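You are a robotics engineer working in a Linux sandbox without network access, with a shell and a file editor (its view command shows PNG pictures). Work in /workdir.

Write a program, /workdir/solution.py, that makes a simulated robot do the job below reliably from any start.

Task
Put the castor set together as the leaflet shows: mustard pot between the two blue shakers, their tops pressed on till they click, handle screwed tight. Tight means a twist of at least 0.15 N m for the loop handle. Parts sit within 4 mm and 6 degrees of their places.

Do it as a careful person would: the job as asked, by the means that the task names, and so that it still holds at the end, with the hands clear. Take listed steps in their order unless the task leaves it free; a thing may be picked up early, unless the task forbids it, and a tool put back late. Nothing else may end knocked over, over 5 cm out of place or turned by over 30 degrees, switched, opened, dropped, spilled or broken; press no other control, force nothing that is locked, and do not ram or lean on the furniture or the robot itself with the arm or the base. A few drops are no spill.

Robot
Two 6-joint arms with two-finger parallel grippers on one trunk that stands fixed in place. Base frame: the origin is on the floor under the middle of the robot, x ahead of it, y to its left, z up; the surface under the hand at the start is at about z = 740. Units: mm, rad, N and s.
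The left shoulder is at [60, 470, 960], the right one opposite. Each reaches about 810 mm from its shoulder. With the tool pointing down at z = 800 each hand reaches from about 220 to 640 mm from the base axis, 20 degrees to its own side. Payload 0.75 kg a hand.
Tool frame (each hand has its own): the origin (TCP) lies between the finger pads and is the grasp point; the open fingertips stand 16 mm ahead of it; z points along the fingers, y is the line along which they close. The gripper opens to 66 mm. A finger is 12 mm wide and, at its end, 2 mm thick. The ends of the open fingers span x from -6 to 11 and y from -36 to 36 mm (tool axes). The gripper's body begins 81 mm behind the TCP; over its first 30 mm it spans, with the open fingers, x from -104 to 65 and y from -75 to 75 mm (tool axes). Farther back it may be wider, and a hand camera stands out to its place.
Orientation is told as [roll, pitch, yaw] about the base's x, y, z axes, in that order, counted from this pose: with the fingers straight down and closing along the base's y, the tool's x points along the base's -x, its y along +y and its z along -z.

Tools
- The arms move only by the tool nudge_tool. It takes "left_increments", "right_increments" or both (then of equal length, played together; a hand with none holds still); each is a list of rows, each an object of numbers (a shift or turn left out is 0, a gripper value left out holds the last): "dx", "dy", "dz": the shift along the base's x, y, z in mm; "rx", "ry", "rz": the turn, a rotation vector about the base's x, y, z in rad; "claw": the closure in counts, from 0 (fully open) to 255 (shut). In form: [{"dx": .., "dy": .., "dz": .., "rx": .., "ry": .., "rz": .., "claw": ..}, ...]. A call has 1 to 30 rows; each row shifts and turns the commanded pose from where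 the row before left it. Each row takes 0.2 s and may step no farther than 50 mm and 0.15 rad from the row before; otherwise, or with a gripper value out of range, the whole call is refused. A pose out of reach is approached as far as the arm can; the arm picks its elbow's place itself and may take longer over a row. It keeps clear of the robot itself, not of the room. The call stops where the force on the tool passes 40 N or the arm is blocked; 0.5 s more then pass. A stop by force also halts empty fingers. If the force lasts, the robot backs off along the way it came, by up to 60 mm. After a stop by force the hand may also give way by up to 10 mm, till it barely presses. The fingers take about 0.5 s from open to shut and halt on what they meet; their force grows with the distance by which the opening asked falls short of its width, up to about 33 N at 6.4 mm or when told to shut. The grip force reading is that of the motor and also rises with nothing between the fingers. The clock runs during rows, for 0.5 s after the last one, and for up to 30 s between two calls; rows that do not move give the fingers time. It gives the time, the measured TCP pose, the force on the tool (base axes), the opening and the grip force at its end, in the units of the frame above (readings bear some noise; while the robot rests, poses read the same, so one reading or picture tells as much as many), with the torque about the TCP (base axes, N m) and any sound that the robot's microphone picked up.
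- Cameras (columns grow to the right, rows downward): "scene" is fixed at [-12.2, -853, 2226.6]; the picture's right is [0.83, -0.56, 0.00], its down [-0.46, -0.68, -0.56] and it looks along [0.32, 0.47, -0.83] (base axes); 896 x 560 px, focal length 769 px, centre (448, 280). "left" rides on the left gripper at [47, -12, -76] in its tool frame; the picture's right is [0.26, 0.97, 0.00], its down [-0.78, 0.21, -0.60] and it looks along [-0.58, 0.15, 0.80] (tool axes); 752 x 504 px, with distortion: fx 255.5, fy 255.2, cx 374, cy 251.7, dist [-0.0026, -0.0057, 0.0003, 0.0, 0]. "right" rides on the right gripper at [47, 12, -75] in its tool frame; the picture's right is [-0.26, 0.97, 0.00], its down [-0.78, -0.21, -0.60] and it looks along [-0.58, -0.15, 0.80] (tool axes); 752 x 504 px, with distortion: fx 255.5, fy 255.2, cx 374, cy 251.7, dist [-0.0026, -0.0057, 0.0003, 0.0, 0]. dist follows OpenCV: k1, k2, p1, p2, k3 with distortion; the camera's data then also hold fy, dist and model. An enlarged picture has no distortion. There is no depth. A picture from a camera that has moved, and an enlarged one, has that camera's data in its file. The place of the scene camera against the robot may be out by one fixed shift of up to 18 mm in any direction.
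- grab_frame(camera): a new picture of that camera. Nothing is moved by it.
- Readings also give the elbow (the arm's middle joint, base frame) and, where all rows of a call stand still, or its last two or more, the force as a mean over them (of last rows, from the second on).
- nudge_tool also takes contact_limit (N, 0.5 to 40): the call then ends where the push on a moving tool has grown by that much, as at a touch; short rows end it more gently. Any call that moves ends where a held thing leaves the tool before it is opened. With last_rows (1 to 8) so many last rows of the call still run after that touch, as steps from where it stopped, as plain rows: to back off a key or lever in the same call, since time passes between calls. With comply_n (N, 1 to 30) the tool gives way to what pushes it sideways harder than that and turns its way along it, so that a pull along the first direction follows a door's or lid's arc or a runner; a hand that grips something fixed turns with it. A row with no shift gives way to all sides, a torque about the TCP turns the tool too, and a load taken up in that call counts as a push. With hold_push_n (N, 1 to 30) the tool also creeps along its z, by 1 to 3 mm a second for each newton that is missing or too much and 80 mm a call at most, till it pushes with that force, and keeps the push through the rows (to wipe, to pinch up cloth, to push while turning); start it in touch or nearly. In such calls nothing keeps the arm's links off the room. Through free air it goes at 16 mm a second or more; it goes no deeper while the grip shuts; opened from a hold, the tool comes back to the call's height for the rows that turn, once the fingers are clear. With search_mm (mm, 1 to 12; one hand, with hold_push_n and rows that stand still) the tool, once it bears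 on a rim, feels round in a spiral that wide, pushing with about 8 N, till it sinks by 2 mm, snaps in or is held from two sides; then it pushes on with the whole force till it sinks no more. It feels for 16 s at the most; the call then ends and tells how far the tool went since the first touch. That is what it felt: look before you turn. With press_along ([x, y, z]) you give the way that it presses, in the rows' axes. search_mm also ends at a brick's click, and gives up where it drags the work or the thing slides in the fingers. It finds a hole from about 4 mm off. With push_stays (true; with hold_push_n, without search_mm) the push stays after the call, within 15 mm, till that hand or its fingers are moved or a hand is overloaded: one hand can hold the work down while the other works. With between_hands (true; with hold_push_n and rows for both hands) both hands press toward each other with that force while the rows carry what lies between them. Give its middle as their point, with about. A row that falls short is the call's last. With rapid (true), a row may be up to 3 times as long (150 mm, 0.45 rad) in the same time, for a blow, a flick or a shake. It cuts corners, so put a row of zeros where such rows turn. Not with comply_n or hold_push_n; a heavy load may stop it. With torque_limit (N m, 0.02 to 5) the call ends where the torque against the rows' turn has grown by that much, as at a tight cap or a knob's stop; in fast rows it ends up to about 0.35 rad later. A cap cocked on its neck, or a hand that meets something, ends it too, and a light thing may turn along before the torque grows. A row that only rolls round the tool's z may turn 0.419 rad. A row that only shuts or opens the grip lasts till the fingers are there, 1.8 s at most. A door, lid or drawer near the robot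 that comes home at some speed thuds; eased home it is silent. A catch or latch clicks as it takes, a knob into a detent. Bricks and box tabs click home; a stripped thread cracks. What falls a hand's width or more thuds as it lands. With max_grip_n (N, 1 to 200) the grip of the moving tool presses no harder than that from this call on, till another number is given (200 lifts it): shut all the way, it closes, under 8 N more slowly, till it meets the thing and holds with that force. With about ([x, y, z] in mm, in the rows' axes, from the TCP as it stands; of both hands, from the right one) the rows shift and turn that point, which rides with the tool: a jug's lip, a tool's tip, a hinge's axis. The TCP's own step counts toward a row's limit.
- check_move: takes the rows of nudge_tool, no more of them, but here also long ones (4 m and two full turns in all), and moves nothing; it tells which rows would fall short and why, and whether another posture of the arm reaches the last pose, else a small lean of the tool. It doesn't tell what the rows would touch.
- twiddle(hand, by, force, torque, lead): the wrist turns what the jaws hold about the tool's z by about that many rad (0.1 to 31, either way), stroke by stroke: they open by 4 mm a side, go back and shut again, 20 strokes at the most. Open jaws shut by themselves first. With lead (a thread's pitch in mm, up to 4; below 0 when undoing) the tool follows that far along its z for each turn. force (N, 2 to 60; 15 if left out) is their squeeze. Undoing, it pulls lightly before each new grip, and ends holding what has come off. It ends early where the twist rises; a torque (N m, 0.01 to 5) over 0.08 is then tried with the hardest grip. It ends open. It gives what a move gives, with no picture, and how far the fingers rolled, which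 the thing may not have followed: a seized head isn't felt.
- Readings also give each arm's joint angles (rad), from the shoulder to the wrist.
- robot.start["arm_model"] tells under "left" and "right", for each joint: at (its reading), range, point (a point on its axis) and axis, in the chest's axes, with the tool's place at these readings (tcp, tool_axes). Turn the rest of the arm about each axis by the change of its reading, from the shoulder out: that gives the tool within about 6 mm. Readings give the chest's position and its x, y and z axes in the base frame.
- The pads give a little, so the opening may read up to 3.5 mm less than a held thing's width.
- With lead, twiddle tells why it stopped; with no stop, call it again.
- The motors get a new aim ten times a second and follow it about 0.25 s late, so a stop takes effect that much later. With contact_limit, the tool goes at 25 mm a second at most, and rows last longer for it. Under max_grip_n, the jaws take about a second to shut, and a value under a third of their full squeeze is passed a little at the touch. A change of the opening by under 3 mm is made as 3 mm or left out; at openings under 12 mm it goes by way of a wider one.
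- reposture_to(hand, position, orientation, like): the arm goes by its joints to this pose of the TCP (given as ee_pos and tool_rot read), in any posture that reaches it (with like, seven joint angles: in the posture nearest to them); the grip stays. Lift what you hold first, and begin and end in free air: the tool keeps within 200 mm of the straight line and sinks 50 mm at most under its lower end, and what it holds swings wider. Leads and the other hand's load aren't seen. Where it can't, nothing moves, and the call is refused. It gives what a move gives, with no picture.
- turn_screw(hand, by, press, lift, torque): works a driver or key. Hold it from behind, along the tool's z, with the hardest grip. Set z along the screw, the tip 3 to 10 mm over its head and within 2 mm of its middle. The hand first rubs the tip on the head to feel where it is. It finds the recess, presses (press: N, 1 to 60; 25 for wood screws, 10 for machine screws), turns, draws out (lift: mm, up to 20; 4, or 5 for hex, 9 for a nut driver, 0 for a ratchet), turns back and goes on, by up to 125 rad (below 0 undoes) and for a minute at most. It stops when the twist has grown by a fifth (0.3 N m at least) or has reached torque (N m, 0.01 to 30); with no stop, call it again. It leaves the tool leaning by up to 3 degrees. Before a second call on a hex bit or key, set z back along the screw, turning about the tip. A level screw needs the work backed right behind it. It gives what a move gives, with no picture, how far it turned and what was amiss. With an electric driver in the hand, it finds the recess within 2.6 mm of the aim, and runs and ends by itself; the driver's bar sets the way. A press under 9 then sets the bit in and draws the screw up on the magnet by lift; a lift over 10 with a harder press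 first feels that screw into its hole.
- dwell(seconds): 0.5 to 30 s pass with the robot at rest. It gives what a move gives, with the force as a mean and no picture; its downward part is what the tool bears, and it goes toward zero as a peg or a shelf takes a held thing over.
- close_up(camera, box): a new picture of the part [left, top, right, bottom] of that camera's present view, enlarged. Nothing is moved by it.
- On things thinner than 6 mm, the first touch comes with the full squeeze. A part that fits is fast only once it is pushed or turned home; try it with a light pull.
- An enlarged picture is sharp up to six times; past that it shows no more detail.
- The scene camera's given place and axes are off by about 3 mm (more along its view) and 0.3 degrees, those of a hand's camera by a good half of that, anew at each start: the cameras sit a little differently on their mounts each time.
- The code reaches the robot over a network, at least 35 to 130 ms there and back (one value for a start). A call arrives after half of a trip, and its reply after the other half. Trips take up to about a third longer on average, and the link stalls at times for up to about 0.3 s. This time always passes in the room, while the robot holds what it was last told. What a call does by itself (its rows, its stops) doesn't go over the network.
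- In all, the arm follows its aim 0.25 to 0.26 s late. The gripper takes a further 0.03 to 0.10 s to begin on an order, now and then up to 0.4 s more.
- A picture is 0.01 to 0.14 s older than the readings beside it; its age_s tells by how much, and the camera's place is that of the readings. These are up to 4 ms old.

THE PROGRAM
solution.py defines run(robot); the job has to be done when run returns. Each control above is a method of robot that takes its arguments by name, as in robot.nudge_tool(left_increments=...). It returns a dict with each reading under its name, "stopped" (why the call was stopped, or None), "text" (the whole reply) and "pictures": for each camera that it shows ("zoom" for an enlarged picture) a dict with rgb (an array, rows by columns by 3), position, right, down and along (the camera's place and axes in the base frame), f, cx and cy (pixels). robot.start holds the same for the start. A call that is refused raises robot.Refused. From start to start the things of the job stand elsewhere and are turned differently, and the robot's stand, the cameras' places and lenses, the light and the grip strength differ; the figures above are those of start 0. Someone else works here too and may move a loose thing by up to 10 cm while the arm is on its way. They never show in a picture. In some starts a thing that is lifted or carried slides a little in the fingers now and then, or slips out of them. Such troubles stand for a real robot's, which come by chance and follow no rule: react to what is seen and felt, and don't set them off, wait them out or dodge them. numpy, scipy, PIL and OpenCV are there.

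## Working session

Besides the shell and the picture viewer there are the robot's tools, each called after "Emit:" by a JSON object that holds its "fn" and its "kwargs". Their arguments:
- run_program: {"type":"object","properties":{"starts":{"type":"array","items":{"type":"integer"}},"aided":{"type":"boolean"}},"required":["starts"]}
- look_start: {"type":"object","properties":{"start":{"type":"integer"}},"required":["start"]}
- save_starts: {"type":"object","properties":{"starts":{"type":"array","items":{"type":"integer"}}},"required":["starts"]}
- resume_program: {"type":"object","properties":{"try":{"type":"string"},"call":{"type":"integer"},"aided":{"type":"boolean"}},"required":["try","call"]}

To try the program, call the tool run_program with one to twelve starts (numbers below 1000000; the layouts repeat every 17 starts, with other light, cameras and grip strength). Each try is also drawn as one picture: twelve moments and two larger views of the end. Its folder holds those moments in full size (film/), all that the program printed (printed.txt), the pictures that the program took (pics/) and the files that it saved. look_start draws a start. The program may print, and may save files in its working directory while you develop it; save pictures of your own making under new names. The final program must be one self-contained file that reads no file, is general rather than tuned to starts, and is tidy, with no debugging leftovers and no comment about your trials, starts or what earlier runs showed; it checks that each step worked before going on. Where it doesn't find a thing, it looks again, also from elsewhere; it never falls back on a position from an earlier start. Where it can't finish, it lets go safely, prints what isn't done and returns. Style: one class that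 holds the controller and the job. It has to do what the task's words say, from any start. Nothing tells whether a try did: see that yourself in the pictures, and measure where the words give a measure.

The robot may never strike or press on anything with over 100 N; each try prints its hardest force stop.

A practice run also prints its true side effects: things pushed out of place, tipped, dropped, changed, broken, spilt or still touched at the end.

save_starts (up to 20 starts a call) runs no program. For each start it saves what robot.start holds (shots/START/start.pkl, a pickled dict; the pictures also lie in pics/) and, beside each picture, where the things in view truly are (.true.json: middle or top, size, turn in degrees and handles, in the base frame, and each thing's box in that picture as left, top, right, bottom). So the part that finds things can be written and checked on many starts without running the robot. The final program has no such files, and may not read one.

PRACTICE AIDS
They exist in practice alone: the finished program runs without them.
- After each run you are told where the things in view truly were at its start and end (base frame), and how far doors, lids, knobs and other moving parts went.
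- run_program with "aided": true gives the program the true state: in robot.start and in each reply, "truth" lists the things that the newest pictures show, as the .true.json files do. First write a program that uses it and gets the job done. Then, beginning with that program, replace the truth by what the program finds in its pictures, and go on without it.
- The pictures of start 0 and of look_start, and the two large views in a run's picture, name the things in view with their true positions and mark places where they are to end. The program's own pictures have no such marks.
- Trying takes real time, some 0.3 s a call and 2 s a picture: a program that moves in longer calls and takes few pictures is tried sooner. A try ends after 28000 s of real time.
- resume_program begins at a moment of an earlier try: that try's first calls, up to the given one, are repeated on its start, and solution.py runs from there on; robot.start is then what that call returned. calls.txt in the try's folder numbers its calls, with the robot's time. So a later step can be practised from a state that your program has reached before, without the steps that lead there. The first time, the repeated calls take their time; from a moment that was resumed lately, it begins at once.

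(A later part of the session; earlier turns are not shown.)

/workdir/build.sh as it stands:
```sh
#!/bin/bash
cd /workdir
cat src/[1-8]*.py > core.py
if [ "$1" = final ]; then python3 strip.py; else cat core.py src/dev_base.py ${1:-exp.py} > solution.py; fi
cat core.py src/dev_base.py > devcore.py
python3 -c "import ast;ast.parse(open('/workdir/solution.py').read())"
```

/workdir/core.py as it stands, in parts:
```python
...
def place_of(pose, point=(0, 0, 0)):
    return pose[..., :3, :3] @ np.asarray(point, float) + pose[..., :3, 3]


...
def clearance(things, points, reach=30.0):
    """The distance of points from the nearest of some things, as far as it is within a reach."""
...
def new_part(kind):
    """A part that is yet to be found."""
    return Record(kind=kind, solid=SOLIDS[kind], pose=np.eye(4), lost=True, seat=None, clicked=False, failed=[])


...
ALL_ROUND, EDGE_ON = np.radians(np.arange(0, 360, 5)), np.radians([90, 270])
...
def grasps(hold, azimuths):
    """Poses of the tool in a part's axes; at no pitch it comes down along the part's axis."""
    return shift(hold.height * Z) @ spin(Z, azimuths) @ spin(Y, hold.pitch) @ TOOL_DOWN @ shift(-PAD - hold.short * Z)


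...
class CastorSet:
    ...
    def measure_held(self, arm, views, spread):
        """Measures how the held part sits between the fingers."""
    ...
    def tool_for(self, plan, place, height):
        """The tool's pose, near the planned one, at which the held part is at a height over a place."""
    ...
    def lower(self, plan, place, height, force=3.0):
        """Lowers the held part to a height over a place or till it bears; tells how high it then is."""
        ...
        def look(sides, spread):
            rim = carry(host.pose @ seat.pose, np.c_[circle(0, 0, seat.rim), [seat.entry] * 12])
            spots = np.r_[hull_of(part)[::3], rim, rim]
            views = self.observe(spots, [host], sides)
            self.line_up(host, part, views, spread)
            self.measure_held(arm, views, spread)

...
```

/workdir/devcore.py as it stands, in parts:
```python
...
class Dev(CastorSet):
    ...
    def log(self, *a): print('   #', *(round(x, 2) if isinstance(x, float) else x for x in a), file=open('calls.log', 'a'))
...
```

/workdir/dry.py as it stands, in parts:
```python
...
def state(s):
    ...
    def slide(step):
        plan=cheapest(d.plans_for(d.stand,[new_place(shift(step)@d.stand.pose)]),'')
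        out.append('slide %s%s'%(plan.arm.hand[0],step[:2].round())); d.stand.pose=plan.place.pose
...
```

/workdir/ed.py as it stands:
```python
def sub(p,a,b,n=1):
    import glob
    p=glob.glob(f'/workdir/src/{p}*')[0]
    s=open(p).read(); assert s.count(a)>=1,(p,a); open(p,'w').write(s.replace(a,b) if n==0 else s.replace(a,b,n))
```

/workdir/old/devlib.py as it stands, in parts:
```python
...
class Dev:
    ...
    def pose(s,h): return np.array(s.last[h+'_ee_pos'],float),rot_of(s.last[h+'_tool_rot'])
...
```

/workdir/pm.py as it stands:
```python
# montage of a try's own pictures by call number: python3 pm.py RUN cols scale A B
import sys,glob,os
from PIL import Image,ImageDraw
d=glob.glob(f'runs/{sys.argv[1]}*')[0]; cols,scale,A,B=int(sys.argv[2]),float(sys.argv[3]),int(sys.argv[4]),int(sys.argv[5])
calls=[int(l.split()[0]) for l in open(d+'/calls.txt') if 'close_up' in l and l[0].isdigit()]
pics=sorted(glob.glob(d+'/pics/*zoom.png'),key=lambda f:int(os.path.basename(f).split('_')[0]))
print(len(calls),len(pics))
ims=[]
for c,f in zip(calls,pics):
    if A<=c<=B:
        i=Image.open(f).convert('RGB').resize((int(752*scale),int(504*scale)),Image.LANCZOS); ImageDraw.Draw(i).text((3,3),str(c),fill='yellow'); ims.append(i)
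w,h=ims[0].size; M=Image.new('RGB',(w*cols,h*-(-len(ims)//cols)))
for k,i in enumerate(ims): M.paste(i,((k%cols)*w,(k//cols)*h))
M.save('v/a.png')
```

View /workdir/runs/037_start44/film.png

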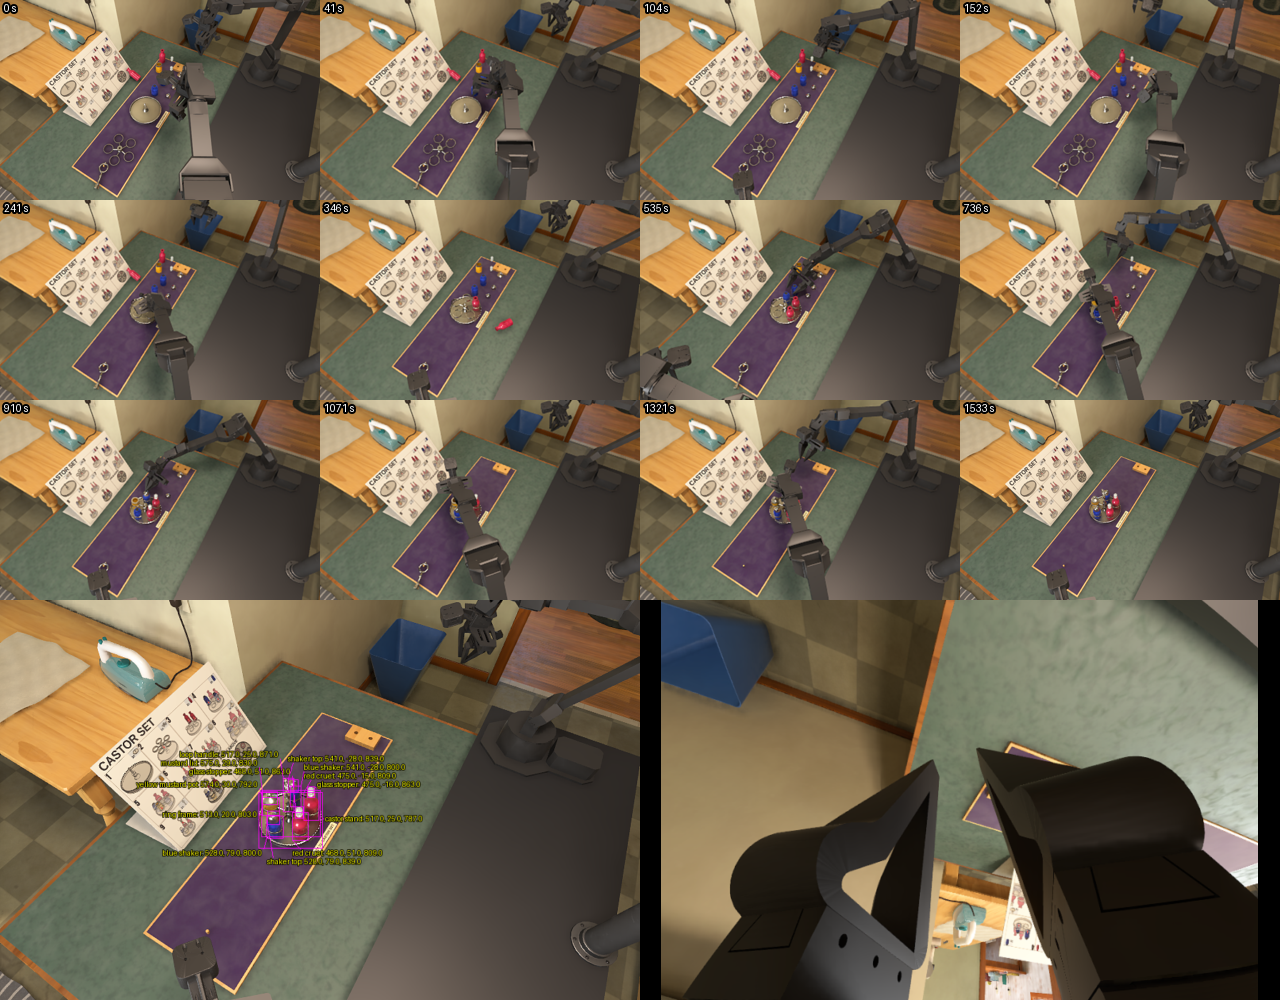

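```bash
cd /workdir && sed -n '322,356p' runs/037_start44/calls.txt | awk '{printf "%s:%s:%s ", $1,$2,substr($4,1,1)}'; python3 pm.py 037_start44 4 0.5 322 362
```

```text
322:531.7:n 323:531.9:c 324:532.0:c 325:532.3:c 326:532.5:c 327:534.5:n 328:541.2:n 329:543.2:n 330:543.4:c 331:543.5:c 332:544.8:n 333:546.9:n 334:548.1:n 335:549.3:n 336:550.5:n 337:551.8:n 338:553.0:n 339:555.4:n 340:560.9:n 341:561.0:c 342:561.1:c 343:562.8:n 344:564.0:n 345:565.2:n 346:567.9:d 347:569.9:n 348:571.7:n 349:574.3:d 350:575.6:n 351:576.8:n 352:578.2:n 353:581.0:n 354:585.7:n 355:591.7:n 356:591.9:c 295 295
```

View /workdir/v/a.png

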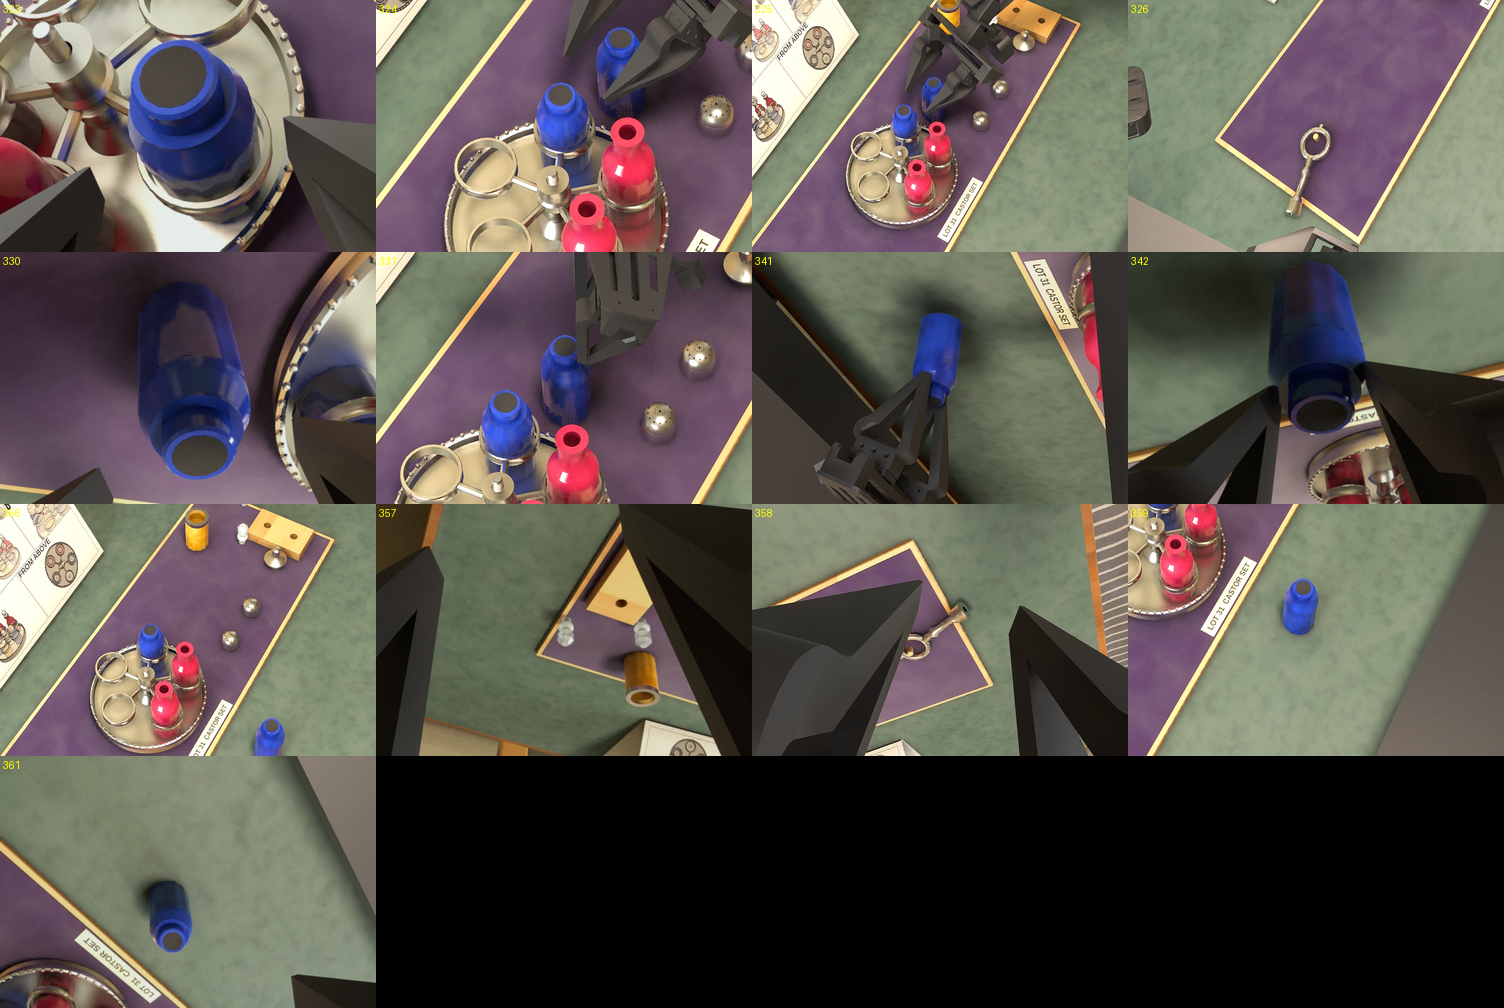

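```bash
cd /workdir && sed -n 117,140p src/70_handle.py && grep -n "def picking_costs" -A10 src/55_plan.py && cat exp.py
```

```text
        """Lines the held part up over its seat and lowers it into that, again if it lands on the rim."""
        arm, part, seat = plan.arm, plan.part, plan.place.seat
        host = seat.host

        def look(sides, spread):
            rim = carry(host.pose @ seat.pose, np.c_[circle(0, 0, seat.rim), [seat.entry] * 12])
            spots = np.r_[hull_of(part)[::3], rim, rim]
            views = self.observe(spots, [host], sides)
            self.line_up(host, part, views, spread)
            self.measure_held(arm, views, spread)

        self.travel(arm, self.tool_for(plan, host.pose @ seat.pose, plan.place.rise))
        look(0, 1.5)
        for attempt in range(4):
            self.slide(arm, self.tool_for(plan, host.pose @ seat.pose, seat.entry + 8))
            look(1.6 + attempt, 0.8)
            place = host.pose @ seat.pose
            self.settle(arm, self.tool_for(plan, place, seat.entry + 3), place_of(arm.grip), 0.5)
            if self.lower(plan, place, seat.entry - 6) < seat.entry - 3:
                return self.lower(plan, place, -2)
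            self.log("RIM", part.kind)
        raise RuntimeError(f"the {part.kind} does not go into its seat")

    def press_home(self, arm, top):
57:def picking_costs(hold, part, rise, things, supports):
58-    """What it costs to pick a part up with a hold, from each of its sides."""
59-    tools = part.pose @ grasps(hold, hold.sides)
60-    costs = working_costs(hold.arm, tools, hold.width + 12, new_place(part.pose, rise), things, supports)
61-    for opening, least in ((hold.width + 10, 1), (hold.width, -1.5)):
62-        good = np.flatnonzero(np.isfinite(costs))
63-        costs[good[clearance([part], carry(tools[good], hand_points(opening)), 5).min(1) < least]] = np.inf
64-    return costs
65-
66-
67-def holds_for(arms, part):
def run(robot):
    Dev(robot).assemble()
```

```bash
cd /workdir && python3 - <<'EOF'
from ed import sub
sub('70', '''        """Lines the held part up over its seat and lowers it into that, again if it lands on the rim."""
''', '''        """Lines the held part up over its seat and lowers it into that, again if it lands on the rim.

        The readings cannot tell a short way in from none, so the pictures have to show it.
        """
''')
sub('70', """            self.measure_held(arm, views, spread)

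        self.travel""", """            self.measure_held(arm, views, spread)
            self.log("height", part.pose[2, 3] - (host.pose @ seat.pose)[2, 3])
            return part.pose[2, 3] - (host.pose @ seat.pose)[2, 3]

        self.travel""")
sub('70', """        for attempt in range(4):
            self.slide(arm, self.tool_for(plan, host.pose""", """        for attempt in range(5):
            self.slide(arm, self.tool_for(plan, host.pose""")
sub('70', """                return self.lower(plan, place, -2)
""", """                if self.lower(plan, place, -2) < seat.entry - 20 or look(0, 1.5) < seat.entry - 3:
                    return
""")
sub('55', '''    """What it costs to pick a part up with a hold, from each of its sides."""
''', '''    """What it costs to pick a part up with a hold, from each of its sides; it should not blind the camera."""
''')
sub('55', """< least]] = np.inf
    return costs
""", """< least]] = np.inf
    return costs + (30 - clearance([part], place_of(tools @ hold.arm.mount), 30)) / 10
""")
EOF
export OMP_NUM_THREADS=1 OPENBLAS_NUM_THREADS=1; ./build.sh; cat dry.py | cut -c1-200; time python3 dry.py 2 12 15 | cut -c1-250 | tail -50
```

```text
# dry run of the planner on the old detection states
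from devcore import *
def state(s):
    d=Dev.load(None,f'st/det{s}.pkl'); d.log=lambda *a:None
    old=d.parts; d.parts=[]
    for k in LEAFLET_ORDER:
        o=next(p for p in old if p.kind==k); old=[p for p in old if p is not o]
        p=new_part(k); p.pose=o.pose; p.lost=False; d.parts.append(p)
    d.stand,d.handle=d.parts[0],d.parts[-1]; d.slides=0; d.chance=np.random.default_rng(0)
    for a in d.arms.values(): a.plan=None
    return d
def dry(d,out):
    def slide(step):
        plan=cheapest(d.plans_for(d.stand,[new_place(shift(step)@d.stand.pose)]),'')
        out.append('slide %s%s'%(plan.arm.hand[0],step[:2].round())); d.stand.pose=plan.place.pose
    def move(plan):
        plan.part.pose=plan.put@inverse(plan.grasp)
        out.append('FETCH %s %s%d/%d:%.1f'%(plan.part.kind,plan.arm.hand[0],round(np.degrees(plan.pitch)),plan.height,plan.cost))
    d.slide_stand,d.move=slide,move
    for _ in range(8):
        try:
            if not d.make_room(): break
        except RuntimeError: out.append('SLIDE-FAIL'); break
    for kind in LEAFLET_ORDER[1:]:
        for k in range(7):
            try: plan=d.plan(kind)
            except RuntimeError: out.append(kind[:3].upper()+'-FAIL'); break
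            plan.part.pose=plan.put@inverse(plan.grasp) if plan.part.kind!='lid' else plan.place.pose if plan.place.seat else lay_down(plan.part.solid,shift([place_of(plan.place.pose)]),d.ground)[0]; 
            if k==0: out.append(kind[:3]+(':%.1f'%plan.cost if plan.cost>1.5 else ''))
            out[-1]+=' %s%s%d'%('' if plan.part.kind==kind else '['+plan.part.kind+']',plan.arm.hand[0].upper(),round(np.degrees(plan.pitch)))+('' if plan.part.seat else '>'+('l' if tilt_of(plan.part.
            if plan.part.seat: break
    try: p=plan_stroke(d.arms.values(),d.handle,d.things(d.handle)); out.append('stroke %s %.1f t%d'%(p.arm.hand[0],p.cost,np.degrees(tilt_of(d.handle.pose@p.grasp@TOOL_DOWN))))
    except RuntimeError: out.append('STROKE-FAIL')
if __name__=='__main__':
  for s in map(int,sys.argv[1:] or range(17)):
    d=state(s); t0=time.time(); out=[]; dry(d,out)
    print(s,'%ds'%(time.time()-t0),'|'.join(out),flush=True)
2 2s fra L-30|cru R30|cru R-10|sha R-10|sha:1.8 R40|pot R-30|sto R-30|sto R40|top R10|top R-40|lid R-30|han L-30|stroke r 1.1 t20
12 8s fra L-30|cru L60|cru [pot]R-20> R-94>l L40|sha:1.8 R50|sha:4.0 R-20> L-70|pot L-40|sto R40|sto R50|top R-50|top:3.5 R0> L-20|lid:2.6 R-50|han:2.0 L60|stroke l 1.8 t28
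15 2s fra R-50|cru R0|cru R-50|sha R-10|sha R-10|pot R-20|sto R-20|sto R-90|top R10|top R-10|lid R-20|han:5.0 L-70> R-30|stroke r 0.5 t8
real	0m14.463s
user	0m14.280s
sys	0m0.084s
```

```bash
cd /workdir && export OMP_NUM_THREADS=1 OPENBLAS_NUM_THREADS=1; cat > /tmp/c.py <<'EOF'
import sys; sys.path.insert(0,'/workdir')
from dry import *
d=state(2); arm=d.arms['left']; print(place_of(arm.mount))
part=new_part('handle')
for p in range(-70,31,10):
    h=Record(height=33,pitch=np.radians(p),short=0)
    t=grasps(h,ALL_ROUND); c=clearance([part],place_of(t@arm.mount),60); print(p,c.min().round(1),c.max().round(1))
EOF
python3 /tmp/c.py
```

```text
[ 46.2 -14.8 -75.9]
-70 42.6 60.0
-60 45.9 60.0
-50 43.3 60.0
-40 45.0 60.0
-30 39.5 60.0
-20 39.9 60.0
-10 39.6 40.8
0 31.1 40.4
10 23.7 31.1
20 18.7 20.4
30 17.2 17.2
```

Emit:
{"fn": "run_program", "kwargs": {"starts": [51,71,58,60,62,80,57,72,61,66,65,52]}}

```text
start 51: the program ran to its end; ended at 1489 s after 1002 calls; force stops 0; side effects: none; picture: runs/039_start51/film.png
truly, at the start (base frame, mm): castor stand middle [468.0, 8.0, 787.0], turned 86.0 degrees; ring frame middle [455.0, 204.0, 761.0], turned 89.0 degrees; red cruet middle [726.0, -341.0, 759.0], turned 98.0 degrees; glass stopper middle [576.0, -382.0, 769.0], turned -137.0 degrees; red cruet middle [405.0, -216.0, 795.0], turned -109.0 degrees; glass stopper middle [649.0, -194.0, 769.0], turned -71.0 degrees; blue shaker middle [521.0, -128.0, 786.0], turned -85.0 degrees; blue shaker middle [507.0, -181.0, 786.0], turned -174.0 degrees; yellow mustard pot middle [610.0, -270.0, 778.0], turned -85.0 degrees; mustard lid middle [667.0, -140.0, 760.0], turned -32.0 degrees; shaker top middle [452.0, -134.0, 760.0],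 turned -85.0 degrees; shaker top middle [458.0, -204.0, 760.0], turned -85.0 degrees; loop handle middle [456.0, 384.0, 757.0], turned -50.0 degrees; purple felt board middle [508.0, 17.0, 752.0], turned -85.0 degrees
truly, at the end (base frame, mm): castor stand middle [465.0, 12.0, 787.0], turned 89.0 degrees; ring frame middle [469.0, 7.0, 803.0], turned 41.0 degrees; red cruet middle [410.0, 25.0, 809.0], turned -166.0 degrees; glass stopper middle [435.0, -37.0, 863.0], turned -141.0 degrees; red cruet middle [436.0, -37.0, 809.0], turned 13.0 degrees; glass stopper middle [410.0, 24.0, 863.0], turned -63.0 degrees; blue shaker middle [503.0, -32.0, 800.0], turned -108.0 degrees; blue shaker middle [460.0, 67.0, 800.0], turned -29.0 degrees; yellow mustard pot middle [517.0, 34.0, 792.0], turned 17.0 degrees; mustard lid middle [517.0, 34.0, 830.0], turned 30.0 degrees; shaker top middle [460.0, 67.0, 839.0], turned -142.0 degrees; shaker top middle [503.0, -32.0, 839.0], turned 54.0 degrees; loop handle middle [465.0, 12.0, 871.0], turned -19.0 degrees
Trouble: the right arm was stopped: stopped in row 6 (right hand): the held thing left the tool; the commanded pose is now the measured one
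The castor set is put together.

start 71: the program ran to its end; ended at 1392 s after 926 calls; force stops 0; side effects: none; picture: runs/039_start71/film.png
truly, at the start (base frame, mm): castor stand middle [451.0, -59.0, 787.0], turned -87.0 degrees; ring frame middle [565.0, 157.0, 761.0], turned -90.0 degrees; red cruet middle [658.0, -192.0, 795.0], turned -16.0 degrees; glass stopper middle [598.0, -429.0, 758.0], turned -92.0 degrees; red cruet middle [634.0, -30.0, 795.0], turned -129.0 degrees; glass stopper middle [645.0, -287.0, 769.0], turned -97.0 degrees; blue shaker middle [568.0, -188.0, 786.0], turned -90.0 degrees; blue shaker middle [567.0, -258.0, 786.0], turned -90.0 degrees; yellow mustard pot middle [645.0, -348.0, 778.0], turned 57.0 degrees; mustard lid middle [625.0, -102.0, 765.0], turned 3.0 degrees; shaker top middle [498.0, -188.0, 760.0], turned -90.0 degrees; shaker top middle [484.0, -278.0, 760.0], turned -126.0 degrees; loop handle middle [571.0, 302.0, 805.0], turned -90.0 degrees; purple felt board middle [569.0, -43.0, 752.0], turned -90.0 degrees
truly, at the end (base frame, mm): castor stand middle [485.0, -53.0, 787.0], turned -90.0 degrees; ring frame middle [483.0, -48.0, 803.0], turned -157.0 degrees; red cruet middle [429.0, -59.0, 809.0], turned 36.0 degrees; glass stopper middle [464.0, 0.0, 863.0], turned 155.0 degrees; red cruet middle [463.0, 0.0, 809.0], turned -58.0 degrees; glass stopper middle [430.0, -59.0, 863.0], turned -92.0 degrees; blue shaker middle [473.0, -109.0, 800.0], turned -42.0 degrees; blue shaker middle [528.0, -15.0, 800.0], turned 51.0 degrees; yellow mustard pot middle [534.0, -81.0, 792.0], turned 81.0 degrees; mustard lid middle [534.0, -81.0, 830.0], turned 31.0 degrees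; shaker top middle [473.0, -109.0, 840.0], turned 169.0 degrees; shaker top middle [528.0, -15.0, 839.0], turned -16.0 degrees; loop handle middle [485.0, -53.0, 871.0], turned -97.0 degrees
Trouble: the shaker is no longer where it was
The castor set is put together.

start 58: the program ran to its end; ended at 1500 s after 992 calls; force stops 0; side effects: none; picture: runs/039_start58/film.png
truly, at the start (base frame, mm): castor stand middle [467.0, 93.0, 787.0], turned -86.0 degrees; ring frame middle [601.0, 291.0, 761.0], turned 177.0 degrees; red cruet middle [598.0, -316.0, 795.0], turned -100.0 degrees; glass stopper middle [595.0, -380.0, 760.0], turned -147.0 degrees; red cruet middle [663.0, -164.0, 795.0], turned 14.0 degrees; glass stopper middle [478.0, -211.0, 769.0], turned -41.0 degrees; blue shaker middle [534.0, -95.0, 786.0], turned -90.0 degrees; blue shaker middle [534.0, -165.0, 786.0], turned -90.0 degrees; yellow mustard pot middle [608.0, -246.0, 778.0], turned -90.0 degrees; mustard lid middle [407.0, -72.0, 765.0], turned -104.0 degrees; shaker top middle [464.0, -95.0, 760.0], turned -90.0 degrees; shaker top middle [464.0, -165.0, 760.0], turned -90.0 degrees; loop handle middle [548.0, 412.0, 757.0], turned 20.0 degrees; purple felt board middle [534.0, 50.0, 752.0], turned -90.0 degrees
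truly, at the end (base frame, mm): castor stand middle [484.0, 93.0, 787.0], turned -100.0 degrees; ring frame middle [488.0, 96.0, 803.0], turned 120.0 degrees; red cruet middle [427.0, 99.0, 809.0], turned -11.0 degrees; glass stopper middle [461.0, 41.0, 863.0], turned -66.0 degrees; red cruet middle [461.0, 41.0, 809.0], turned 13.0 degrees; glass stopper middle [426.0, 99.0, 863.0], turned 22.0 degrees; blue shaker middle [525.0, 56.0, 800.0], turned -60.0 degrees; blue shaker middle [473.0, 148.0, 800.0], turned -33.0 degrees; yellow mustard pot middle [533.0, 122.0, 792.0], turned -53.0 degrees; mustard lid middle [533.0, 121.0, 830.0], turned -155.0 degrees; shaker top middle [473.0, 148.0, 839.0], turned 155.0 degrees; shaker top middle [525.0, 56.0, 839.0], turned 3.0 degrees; loop handle middle [484.0, 93.0, 871.0], turned -85.0 degrees
Trouble: the right arm was stopped: stopped in row 6 (right hand): the held thing left the tool; the commanded pose is now the measured one
The castor set is put together.

start 60: the program ran to its end; ended at 1385 s after 965 calls; force stops 0; side effects: none; picture: runs/039_start60/film.png
truly, at the start (base frame, mm): castor stand middle [535.0, 141.0, 787.0], turned -88.0 degrees; ring frame middle [531.0, 341.0, 761.0], turned -88.0 degrees; red cruet middle [671.0, 79.0, 795.0], turned 178.0 degrees; glass stopper middle [556.0, -189.0, 769.0], turned -141.0 degrees; red cruet middle [651.0, -23.0, 795.0], turned 113.0 degrees; glass stopper middle [575.0, -268.0, 769.0], turned 26.0 degrees; blue shaker middle [565.0, 2.0, 786.0], turned -3.0 degrees; blue shaker middle [553.0, -87.0, 786.0], turned 70.0 degrees; yellow mustard pot middle [632.0, -150.0, 778.0], turned -88.0 degrees; mustard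 lid middle [413.0, -88.0, 760.0], turned -163.0 degrees; shaker top middle [481.0, -6.0, 760.0], turned -88.0 degrees; shaker top middle [484.0, -76.0, 760.0], turned -88.0 degrees; loop handle middle [531.0, 486.0, 805.0], turned -88.0 degrees; purple felt board middle [545.0, 141.0, 752.0], turned -88.0 degrees
truly, at the end (base frame, mm): castor stand middle [528.0, 150.0, 787.0], turned -96.0 degrees; ring frame middle [525.0, 145.0, 803.0], turned -27.0 degrees; red cruet middle [471.0, 158.0, 809.0], turned -24.0 degrees; glass stopper middle [502.0, 99.0, 863.0], turned -68.0 degrees; red cruet middle [502.0, 99.0, 809.0], turned 144.0 degrees; glass stopper middle [471.0, 158.0, 863.0], turned 20.0 degrees; blue shaker middle [568.0, 109.0, 800.0], turned 133.0 degrees; blue shaker middle [518.0, 207.0, 800.0], turned -9.0 degrees; yellow mustard pot middle [577.0, 176.0, 792.0], turned -102.0 degrees; mustard lid middle [576.0, 176.0, 830.0], turned -103.0 degrees; shaker top middle [568.0, 109.0, 839.0], turned -122.0 degrees; shaker top middle [518.0, 207.0, 839.0], turned -148.0 degrees; loop handle middle [528.0, 150.0, 871.0], turned 72.0 degrees
The castor set is put together.

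start 62: the program ran to its end; ended at 1414 s after 930 calls; force stops 0; side effects: none; picture: runs/039_start62/film.png
truly, at the start (base frame, mm): castor stand middle [413.0, 50.0, 787.0], turned -19.0 degrees; ring frame middle [533.0, 251.0, 761.0], turned -89.0 degrees; red cruet middle [718.0, 161.0, 782.0], turned 2.0 degrees; glass stopper middle [608.0, -367.0, 769.0], turned -142.0 degrees; red cruet middle [589.0, 29.0, 795.0], turned 163.0 degrees; glass stopper middle [649.0, -167.0, 769.0], turned -56.0 degrees; blue shaker middle [543.0, -93.0, 786.0], turned -89.0 degrees; blue shaker middle [545.0, -163.0, 786.0], turned -89.0 degrees; yellow mustard pot middle [609.0, -262.0, 778.0], turned 85.0 degrees; mustard lid middle [689.0, -240.0, 760.0], turned 19.0 degrees; shaker top middle [473.0, -94.0, 760.0], turned -89.0 degrees; shaker top middle [485.0, -173.0, 760.0], turned 152.0 degrees; loop handle middle [543.0, 378.0, 757.0], turned 83.0 degrees; purple felt board middle [541.0, 52.0, 752.0], turned -89.0 degrees
truly, at the end (base frame, mm): castor stand middle [461.0, 48.0, 787.0], turned -20.0 degrees; ring frame middle [457.0, 43.0, 803.0], turned -46.0 degrees; red cruet middle [410.0, 72.0, 809.0], turned 31.0 degrees; glass stopper middle [410.0, 72.0, 863.0], turned -161.0 degrees; red cruet middle [469.0, 103.0, 809.0], turned -132.0 degrees; glass stopper middle [469.0, 103.0, 863.0], turned -8.0 degrees; blue shaker middle [519.0, 54.0, 800.0], turned -9.0 degrees; blue shaker middle [419.0, 8.0, 800.0], turned -78.0 degrees; yellow mustard pot middle [487.0, -4.0, 792.0], turned 177.0 degrees; mustard lid middle [487.0, -5.0, 830.0], turned 109.0 degrees; shaker top middle [419.0, 8.0, 839.0], turned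 -22.0 degrees; shaker top middle [519.0, 54.0, 839.0], turned 143.0 degrees; loop handle middle [461.0, 48.0, 871.0], turned -48.0 degrees
Trouble: the pot is no longer where it was
The castor set is put together.

start 80: the program ran to its end; ended at 1691 s after 1102 calls; force stops 0; side effects: none; picture: runs/039_start80/film.png
truly, at the start (base frame, mm): castor stand middle [534.0, 49.0, 787.0], turned -91.0 degrees; ring frame middle [514.0, 274.0, 761.0], turned 172.0 degrees; red cruet middle [355.0, 82.0, 760.0], turned 85.0 degrees; glass stopper middle [428.0, -154.0, 769.0], turned -12.0 degrees; red cruet middle [715.0, -121.0, 781.0], turned 144.0 degrees; glass stopper middle [555.0, -301.0, 769.0], turned 138.0 degrees; blue shaker middle [541.0, -96.0, 786.0], turned -91.0 degrees; blue shaker middle [540.0, -166.0, 786.0], turned -91.0 degrees; yellow mustard pot middle [629.0, -231.0, 778.0], turned 135.0 degrees; mustard lid middle [405.0, -398.0, 756.0], turned -92.0 degrees; shaker top middle [471.0, -95.0, 760.0], turned -91.0 degrees; shaker top middle [470.0, -165.0, 760.0], turned -91.0 degrees; loop handle middle [536.0, 440.0, 757.0], turned -58.0 degrees; purple felt board middle [544.0, 49.0, 752.0], turned -91.0 degrees
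truly, at the end (base frame, mm): castor stand middle [532.0, 45.0, 787.0], turned -95.0 degrees; ring frame middle [538.0, 48.0, 803.0], turned 115.0 degrees; red cruet middle [526.0, 101.0, 809.0], turned -164.0 degrees; glass stopper middle [478.0, 56.0, 863.0], turned 93.0 degrees; red cruet middle [478.0, 56.0, 809.0], turned 151.0 degrees; glass stopper middle [526.0, 101.0, 863.0], turned 105.0 degrees; blue shaker middle [507.0, -5.0, 800.0], turned -10.0 degrees; blue shaker middle [586.0, 70.0, 800.0], turned -29.0 degrees; yellow mustard pot middle [573.0, 6.0, 792.0], turned -97.0 degrees; mustard lid middle [573.0, 5.0, 830.0], turned -144.0 degrees; shaker top middle [507.0, -5.0, 839.0], turned -52.0 degrees; shaker top middle [586.0, 70.0, 840.0], turned 174.0 degrees; loop handle middle [532.0, 45.0, 871.0], turned 55.0 degrees
Trouble: the stand is no longer where it was
The castor set is put together.

start 57: the program ran to its end; ended at 1599 s after 1023 calls; force stops 0; side effects: none; picture: runs/039_start57/film.png
truly, at the start (base frame, mm): castor stand middle [492.0, 107.0, 787.0], turned -89.0 degrees; ring frame middle [417.0, 309.0, 761.0], turned 57.0 degrees; red cruet middle [592.0, -40.0, 795.0], turned -1.0 degrees; glass stopper middle [544.0, -263.0, 758.0], turned -88.0 degrees; red cruet middle [677.0, 31.0, 783.0], turned 78.0 degrees; glass stopper middle [632.0, -145.0, 769.0], turned -36.0 degrees; blue shaker middle [515.0, -32.0, 786.0], turned 46.0 degrees; blue shaker middle [507.0, -108.0, 786.0], turned -89.0 degrees; yellow mustard pot middle [570.0, -196.0, 778.0], turned 114.0 degrees; mustard lid middle [438.0, -188.0, 765.0], turned -94.0 degrees; shaker top middle [436.0, -40.0, 760.0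], turned -89.0 degrees; shaker top middle [437.0, -110.0, 760.0], turned -89.0 degrees; loop handle middle [494.0, 503.0, 756.0], turned -124.0 degrees; purple felt board middle [502.0, 107.0, 752.0], turned -89.0 degrees
truly, at the end (base frame, mm): castor stand middle [463.0, 94.0, 787.0], turned -85.0 degrees; ring frame middle [457.0, 94.0, 803.0], turned -98.0 degrees; red cruet middle [438.0, 42.0, 809.0], turned 41.0 degrees; glass stopper middle [438.0, 41.0, 863.0], turned 79.0 degrees; red cruet middle [407.0, 100.0, 809.0], turned 133.0 degrees; glass stopper middle [407.0, 100.0, 863.0], turned 8.0 degrees; blue shaker middle [505.0, 53.0, 800.0], turned 56.0 degrees; blue shaker middle [452.0, 148.0, 800.0], turned -99.0 degrees; yellow mustard pot middle [514.0, 118.0, 792.0], turned 147.0 degrees; mustard lid middle [514.0, 117.0, 830.0], turned -101.0 degrees; shaker top middle [505.0, 53.0, 839.0], turned -99.0 degrees; shaker top middle [452.0, 148.0, 839.0], turned -162.0 degrees; loop handle middle [463.0, 94.0, 871.0], turned -35.0 degrees
Trouble: the shaker is no longer where it was
Trouble: the left arm was stopped: stopped in row 4 (left hand): the held thing left the tool; the commanded pose is now the measured one
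The castor set is put together.

start 72: the program ran to its end; ended at 1501 s after 998 calls; force stops 0; side effects: none; picture: runs/039_start72/film.png
truly, at the start (base frame, mm): castor stand middle [459.0, -33.0, 787.0], turned 100.0 degrees; ring frame middle [590.0, 185.0, 761.0], turned -88.0 degrees; red cruet middle [689.0, -92.0, 795.0], turned 60.0 degrees; glass stopper middle [465.0, -207.0, 769.0], turned 117.0 degrees; red cruet middle [787.0, -305.0, 760.0], turned -82.0 degrees; glass stopper middle [664.0, -395.0, 769.0], turned -55.0 degrees; blue shaker middle [564.0, -169.0, 786.0], turned -92.0 degrees; blue shaker middle [583.0, -224.0, 786.0], turned -84.0 degrees; yellow mustard pot middle [666.0, -296.0, 778.0], turned -84.0 degrees; mustard lid middle [655.0, -222.0, 765.0], turned 173.0 degrees; shaker top middle [506.0, -161.0, 760.0], turned -84.0 degrees; shaker top middle [513.0, -231.0, 760.0], turned -84.0 degrees; loop handle middle [522.0, 318.0, 757.0], turned 62.0 degrees; purple felt board middle [561.0, -10.0, 752.0], turned -84.0 degrees
truly, at the end (base frame, mm): castor stand middle [469.0, -29.0, 787.0], turned 111.0 degrees; ring frame middle [463.0, -29.0, 803.0], turned -95.0 degrees; red cruet middle [511.0, -68.0, 809.0], turned 5.0 degrees; glass stopper middle [446.0, -83.0, 863.0], turned -162.0 degrees; red cruet middle [446.0, -83.0, 809.0], turned -163.0 degrees; glass stopper middle [510.0, -68.0, 863.0], turned -10.0 degrees; blue shaker middle [411.0, -26.0, 800.0], turned -97.0 degrees; blue shaker middle [517.0, 1.0, 800.0], turned -41.0 degrees; yellow mustard pot middle [454.0, 25.0, 792.0], turned 127.0 degrees; mustard lid middle [453.0, 24.0, 830.0], turned -157.0 degrees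; shaker top middle [517.0, 1.0, 839.0], turned -162.0 degrees; shaker top middle [411.0, -26.0, 839.0], turned -12.0 degrees; loop handle middle [468.0, -29.0, 871.0], turned 72.0 degrees
Trouble: the left arm was stopped: stopped in row 6 (left hand): the held thing left the tool; the commanded pose is now the measured one
The castor set is put together.

start 61: the program ran to its end; ended at 1528 s after 996 calls; force stops 0; side effects: none; picture: runs/039_start61/film.png
truly, at the start (base frame, mm): castor stand middle [513.0, 27.0, 787.0], turned -89.0 degrees; ring frame middle [503.0, 268.0, 761.0], turned 45.0 degrees; red cruet middle [711.0, -143.0, 777.0], turned -77.0 degrees; glass stopper middle [575.0, -384.0, 769.0], turned 117.0 degrees; red cruet middle [629.0, -351.0, 795.0], turned 133.0 degrees; glass stopper middle [537.0, -306.0, 769.0], turned 106.0 degrees; blue shaker middle [532.0, -99.0, 786.0], turned 9.0 degrees; blue shaker middle [527.0, -188.0, 786.0], turned -89.0 degrees; yellow mustard pot middle [604.0, -266.0, 778.0], turned -89.0 degrees; mustard lid middle [469.0, -297.0, 765.0], turned -28.0 degrees; shaker top middle [456.0, -119.0, 760.0], turned -89.0 degrees; shaker top middle [457.0, -189.0, 760.0], turned -89.0 degrees; loop handle middle [501.0, 411.0, 756.0], turned 20.0 degrees; purple felt board middle [523.0, 27.0, 752.0], turned -89.0 degrees
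truly, at the end (base frame, mm): castor stand middle [516.0, 25.0, 787.0], turned -89.0 degrees; ring frame middle [521.0, 24.0, 803.0], turned 91.0 degrees; red cruet middle [468.0, 55.0, 809.0], turned -157.0 degrees; glass stopper middle [472.0, -11.0, 863.0], turned 134.0 degrees; red cruet middle [471.0, -10.0, 809.0], turned 174.0 degrees; glass stopper middle [469.0, 55.0, 863.0], turned -180.0 degrees; blue shaker middle [533.0, 78.0, 800.0], turned 10.0 degrees; blue shaker middle [536.0, -31.0, 800.0], turned 22.0 degrees; yellow mustard pot middle [574.0, 24.0, 792.0], turned -168.0 degrees; mustard lid middle [574.0, 24.0, 830.0], turned 63.0 degrees; shaker top middle [533.0, 78.0, 839.0], turned -146.0 degrees; shaker top middle [536.0, -31.0, 839.0], turned -138.0 degrees; loop handle middle [516.0, 25.0, 871.0], turned -37.0 degrees
Trouble: the left arm was stopped: stopped in row 4 (left hand): the held thing left the tool; the commanded pose is now the measured one
Trouble: the left arm was stopped: stopped in row 4 (left hand): the held thing left the tool; the commanded pose is now the measured one
The castor set is put together.

start 66: the program ran to its end; ended at 1342 s after 894 calls; force stops 0; side effects: none; picture: runs/039_start66/film.png
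truly, at the start (base frame, mm): castor stand middle [516.0, -177.0, 787.0], turned -7.0 degrees; ring frame middle [512.0, 56.0, 761.0], turned -4.0 degrees; red cruet middle [449.0, -432.0, 795.0], turned 14.0 degrees; glass stopper middle [644.0, -306.0, 769.0], turned -73.0 degrees; red cruet middle [672.0, -163.0, 795.0], turned -83.0 degrees; glass stopper middle [474.0, -659.0, 749.0], turned -22.0 degrees; blue shaker middle [548.0, -305.0, 786.0], turned -91.0 degrees; blue shaker middle [547.0, -375.0, 786.0], turned -91.0 degrees; yellow mustard pot middle [631.0, -461.0, 778.0], turned -108.0 degrees; mustard lid middle [404.0, -323.0, 760.0], turned 133.0 degrees; shaker top middle [478.0, -303.0, 760.0], turned -91.0 degrees; shaker top middle [477.0, -373.0, 760.0], turned -91.0 degrees; loop handle middle [565.0, 266.0, 755.0], turned 133.0 degrees; purple felt board middle [551.0, -160.0, 752.0], turned -91.0 degrees
truly, at the end (base frame, mm): castor stand middle [515.0, -177.0, 787.0], turned -8.0 degrees; ring frame middle [510.0, -176.0, 803.0], turned -100.0 degrees; red cruet middle [488.0, -228.0, 809.0], turned -33.0 degrees; glass stopper middle [488.0, -228.0, 863.0], turned -173.0 degrees; red cruet middle [458.0, -168.0, 809.0], turned -21.0 degrees; blue shaker middle [556.0, -218.0, 800.0], turned -19.0 degrees; blue shaker middle [508.0, -121.0, 800.0], turned 121.0 degrees; yellow mustard pot middle [565.0, -153.0, 792.0], turned -33.0 degrees; mustard lid middle [564.0, -152.0, 830.0], turned -6.0 degrees; shaker top middle [556.0, -218.0, 839.0], turned -85.0 degrees; shaker top middle [508.0, -121.0, 840.0], turned 166.0 degrees; loop handle middle [515.0, -177.0, 871.0], turned -26.0 degrees
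Trouble: the right arm was stopped: stopped in row 6 (right hand): the held thing left the tool; the commanded pose is now the measured one
Trouble: the top is no longer where it was
The castor set is put together.

start 65: the program ran to its end; ended at 1358 s after 905 calls; force stops 0; side effects: none; picture: runs/039_start65/film.png
truly, at the start (base frame, mm): castor stand middle [531.0, 75.0, 787.0], turned -94.0 degrees; ring frame middle [557.0, 273.0, 761.0], turned -91.0 degrees; red cruet middle [538.0, -205.0, 795.0], turned 166.0 degrees; glass stopper middle [564.0, -307.0, 769.0], turned -18.0 degrees; red cruet middle [651.0, -151.0, 795.0], turned -126.0 degrees; glass stopper middle [529.0, -385.0, 749.0], turned -5.0 degrees; blue shaker middle [532.0, -70.0, 786.0], turned -94.0 degrees; blue shaker middle [527.0, -140.0, 786.0], turned -94.0 degrees; yellow mustard pot middle [597.0, -224.0, 778.0], turned -94.0 degrees; mustard lid middle [625.0, -317.0, 765.0], turned 123.0 degrees; shaker top middle [473.0, -53.0, 760.0], turned -128.0 degrees; shaker top middle [458.0, -135.0, 760.0], turned -94.0 degrees; loop handle middle [576.0, 449.0, 757.0], turned -24.0 degrees; purple felt board middle [541.0, 75.0, 752.0], turned -94.0 degrees
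truly, at the end (base frame, mm): castor stand middle [534.0, 74.0, 787.0], turned -94.0 degrees; ring frame middle [533.0, 68.0, 803.0], turned -14.0 degrees; red cruet middle [521.0, 17.0, 809.0], turned -117.0 degrees; glass stopper middle [479.0, 68.0, 863.0], turned 93.0 degrees; red cruet middle [479.0, 69.0, 809.0], turned -103.0 degrees; glass stopper middle [522.0, 16.0, 863.0], turned -137.0 degrees; blue shaker middle [514.0, 125.0, 800.0], turned -160.0 degrees; blue shaker middle [584.0, 42.0, 800.0], turned -40.0 degrees; yellow mustard pot middle [579.0, 110.0, 792.0], turned 2.0 degrees; mustard lid middle [580.0, 109.0, 830.0], turned 159.0 degrees; shaker top middle [514.0, 125.0, 839.0], turned 165.0 degrees; shaker top middle [584.0, 42.0, 839.0], turned -140.0 degrees; loop handle middle [534.0, 74.0, 871.0], turned -10.0 degrees
The castor set is put together.

start 52: the program ran to its end; ended at 1422 s after 971 calls; force stops 0; side effects: none; picture: runs/039_start52/film.png
truly, at the start (base frame, mm): castor stand middle [484.0, 52.0, 787.0], turned -165.0 degrees; ring frame middle [512.0, 257.0, 761.0], turned -88.0 degrees; red cruet middle [608.0, -155.0, 795.0], turned -12.0 degrees; glass stopper middle [487.0, -441.0, 749.0], turned -170.0 degrees; red cruet middle [638.0, 116.0, 795.0], turned -46.0 degrees; glass stopper middle [668.0, -169.0, 760.0], turned -118.0 degrees; blue shaker middle [527.0, -88.0, 786.0], turned -88.0 degrees; blue shaker middle [529.0, -158.0, 786.0], turned -88.0 degrees; yellow mustard pot middle [613.0, -250.0, 778.0], turned 21.0 degrees; mustard lid middle [402.0, -101.0, 765.0], turned -172.0 degrees; shaker top middle [457.0, -89.0, 760.0], turned -88.0 degrees; shaker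 top middle [459.0, -159.0, 760.0], turned -88.0 degrees; loop handle middle [522.0, 383.0, 757.0], turned -93.0 degrees; purple felt board middle [523.0, 57.0, 752.0], turned -88.0 degrees
truly, at the end (base frame, mm): castor stand middle [490.0, 52.0, 787.0], turned -167.0 degrees; ring frame middle [487.0, 47.0, 803.0], turned -27.0 degrees; red cruet middle [464.0, 0.0, 809.0], turned 0.0 degrees; glass stopper middle [433.0, 59.0, 863.0], turned 175.0 degrees; red cruet middle [433.0, 59.0, 809.0], turned 7.0 degrees; glass stopper middle [464.0, 0.0, 863.0], turned -52.0 degrees; blue shaker middle [531.0, 12.0, 800.0], turned -11.0 degrees; blue shaker middle [480.0, 107.0, 800.0], turned 170.0 degrees; yellow mustard pot middle [540.0, 78.0, 792.0], turned -81.0 degrees; mustard lid middle [540.0, 77.0, 830.0], turned 145.0 degrees; shaker top middle [480.0, 107.0, 839.0], turned 2.0 degrees; shaker top middle [531.0, 12.0, 839.0], turned -93.0 degrees; loop handle middle [490.0, 52.0, 871.0], turned -31.0 degrees
The castor set is put together.
```

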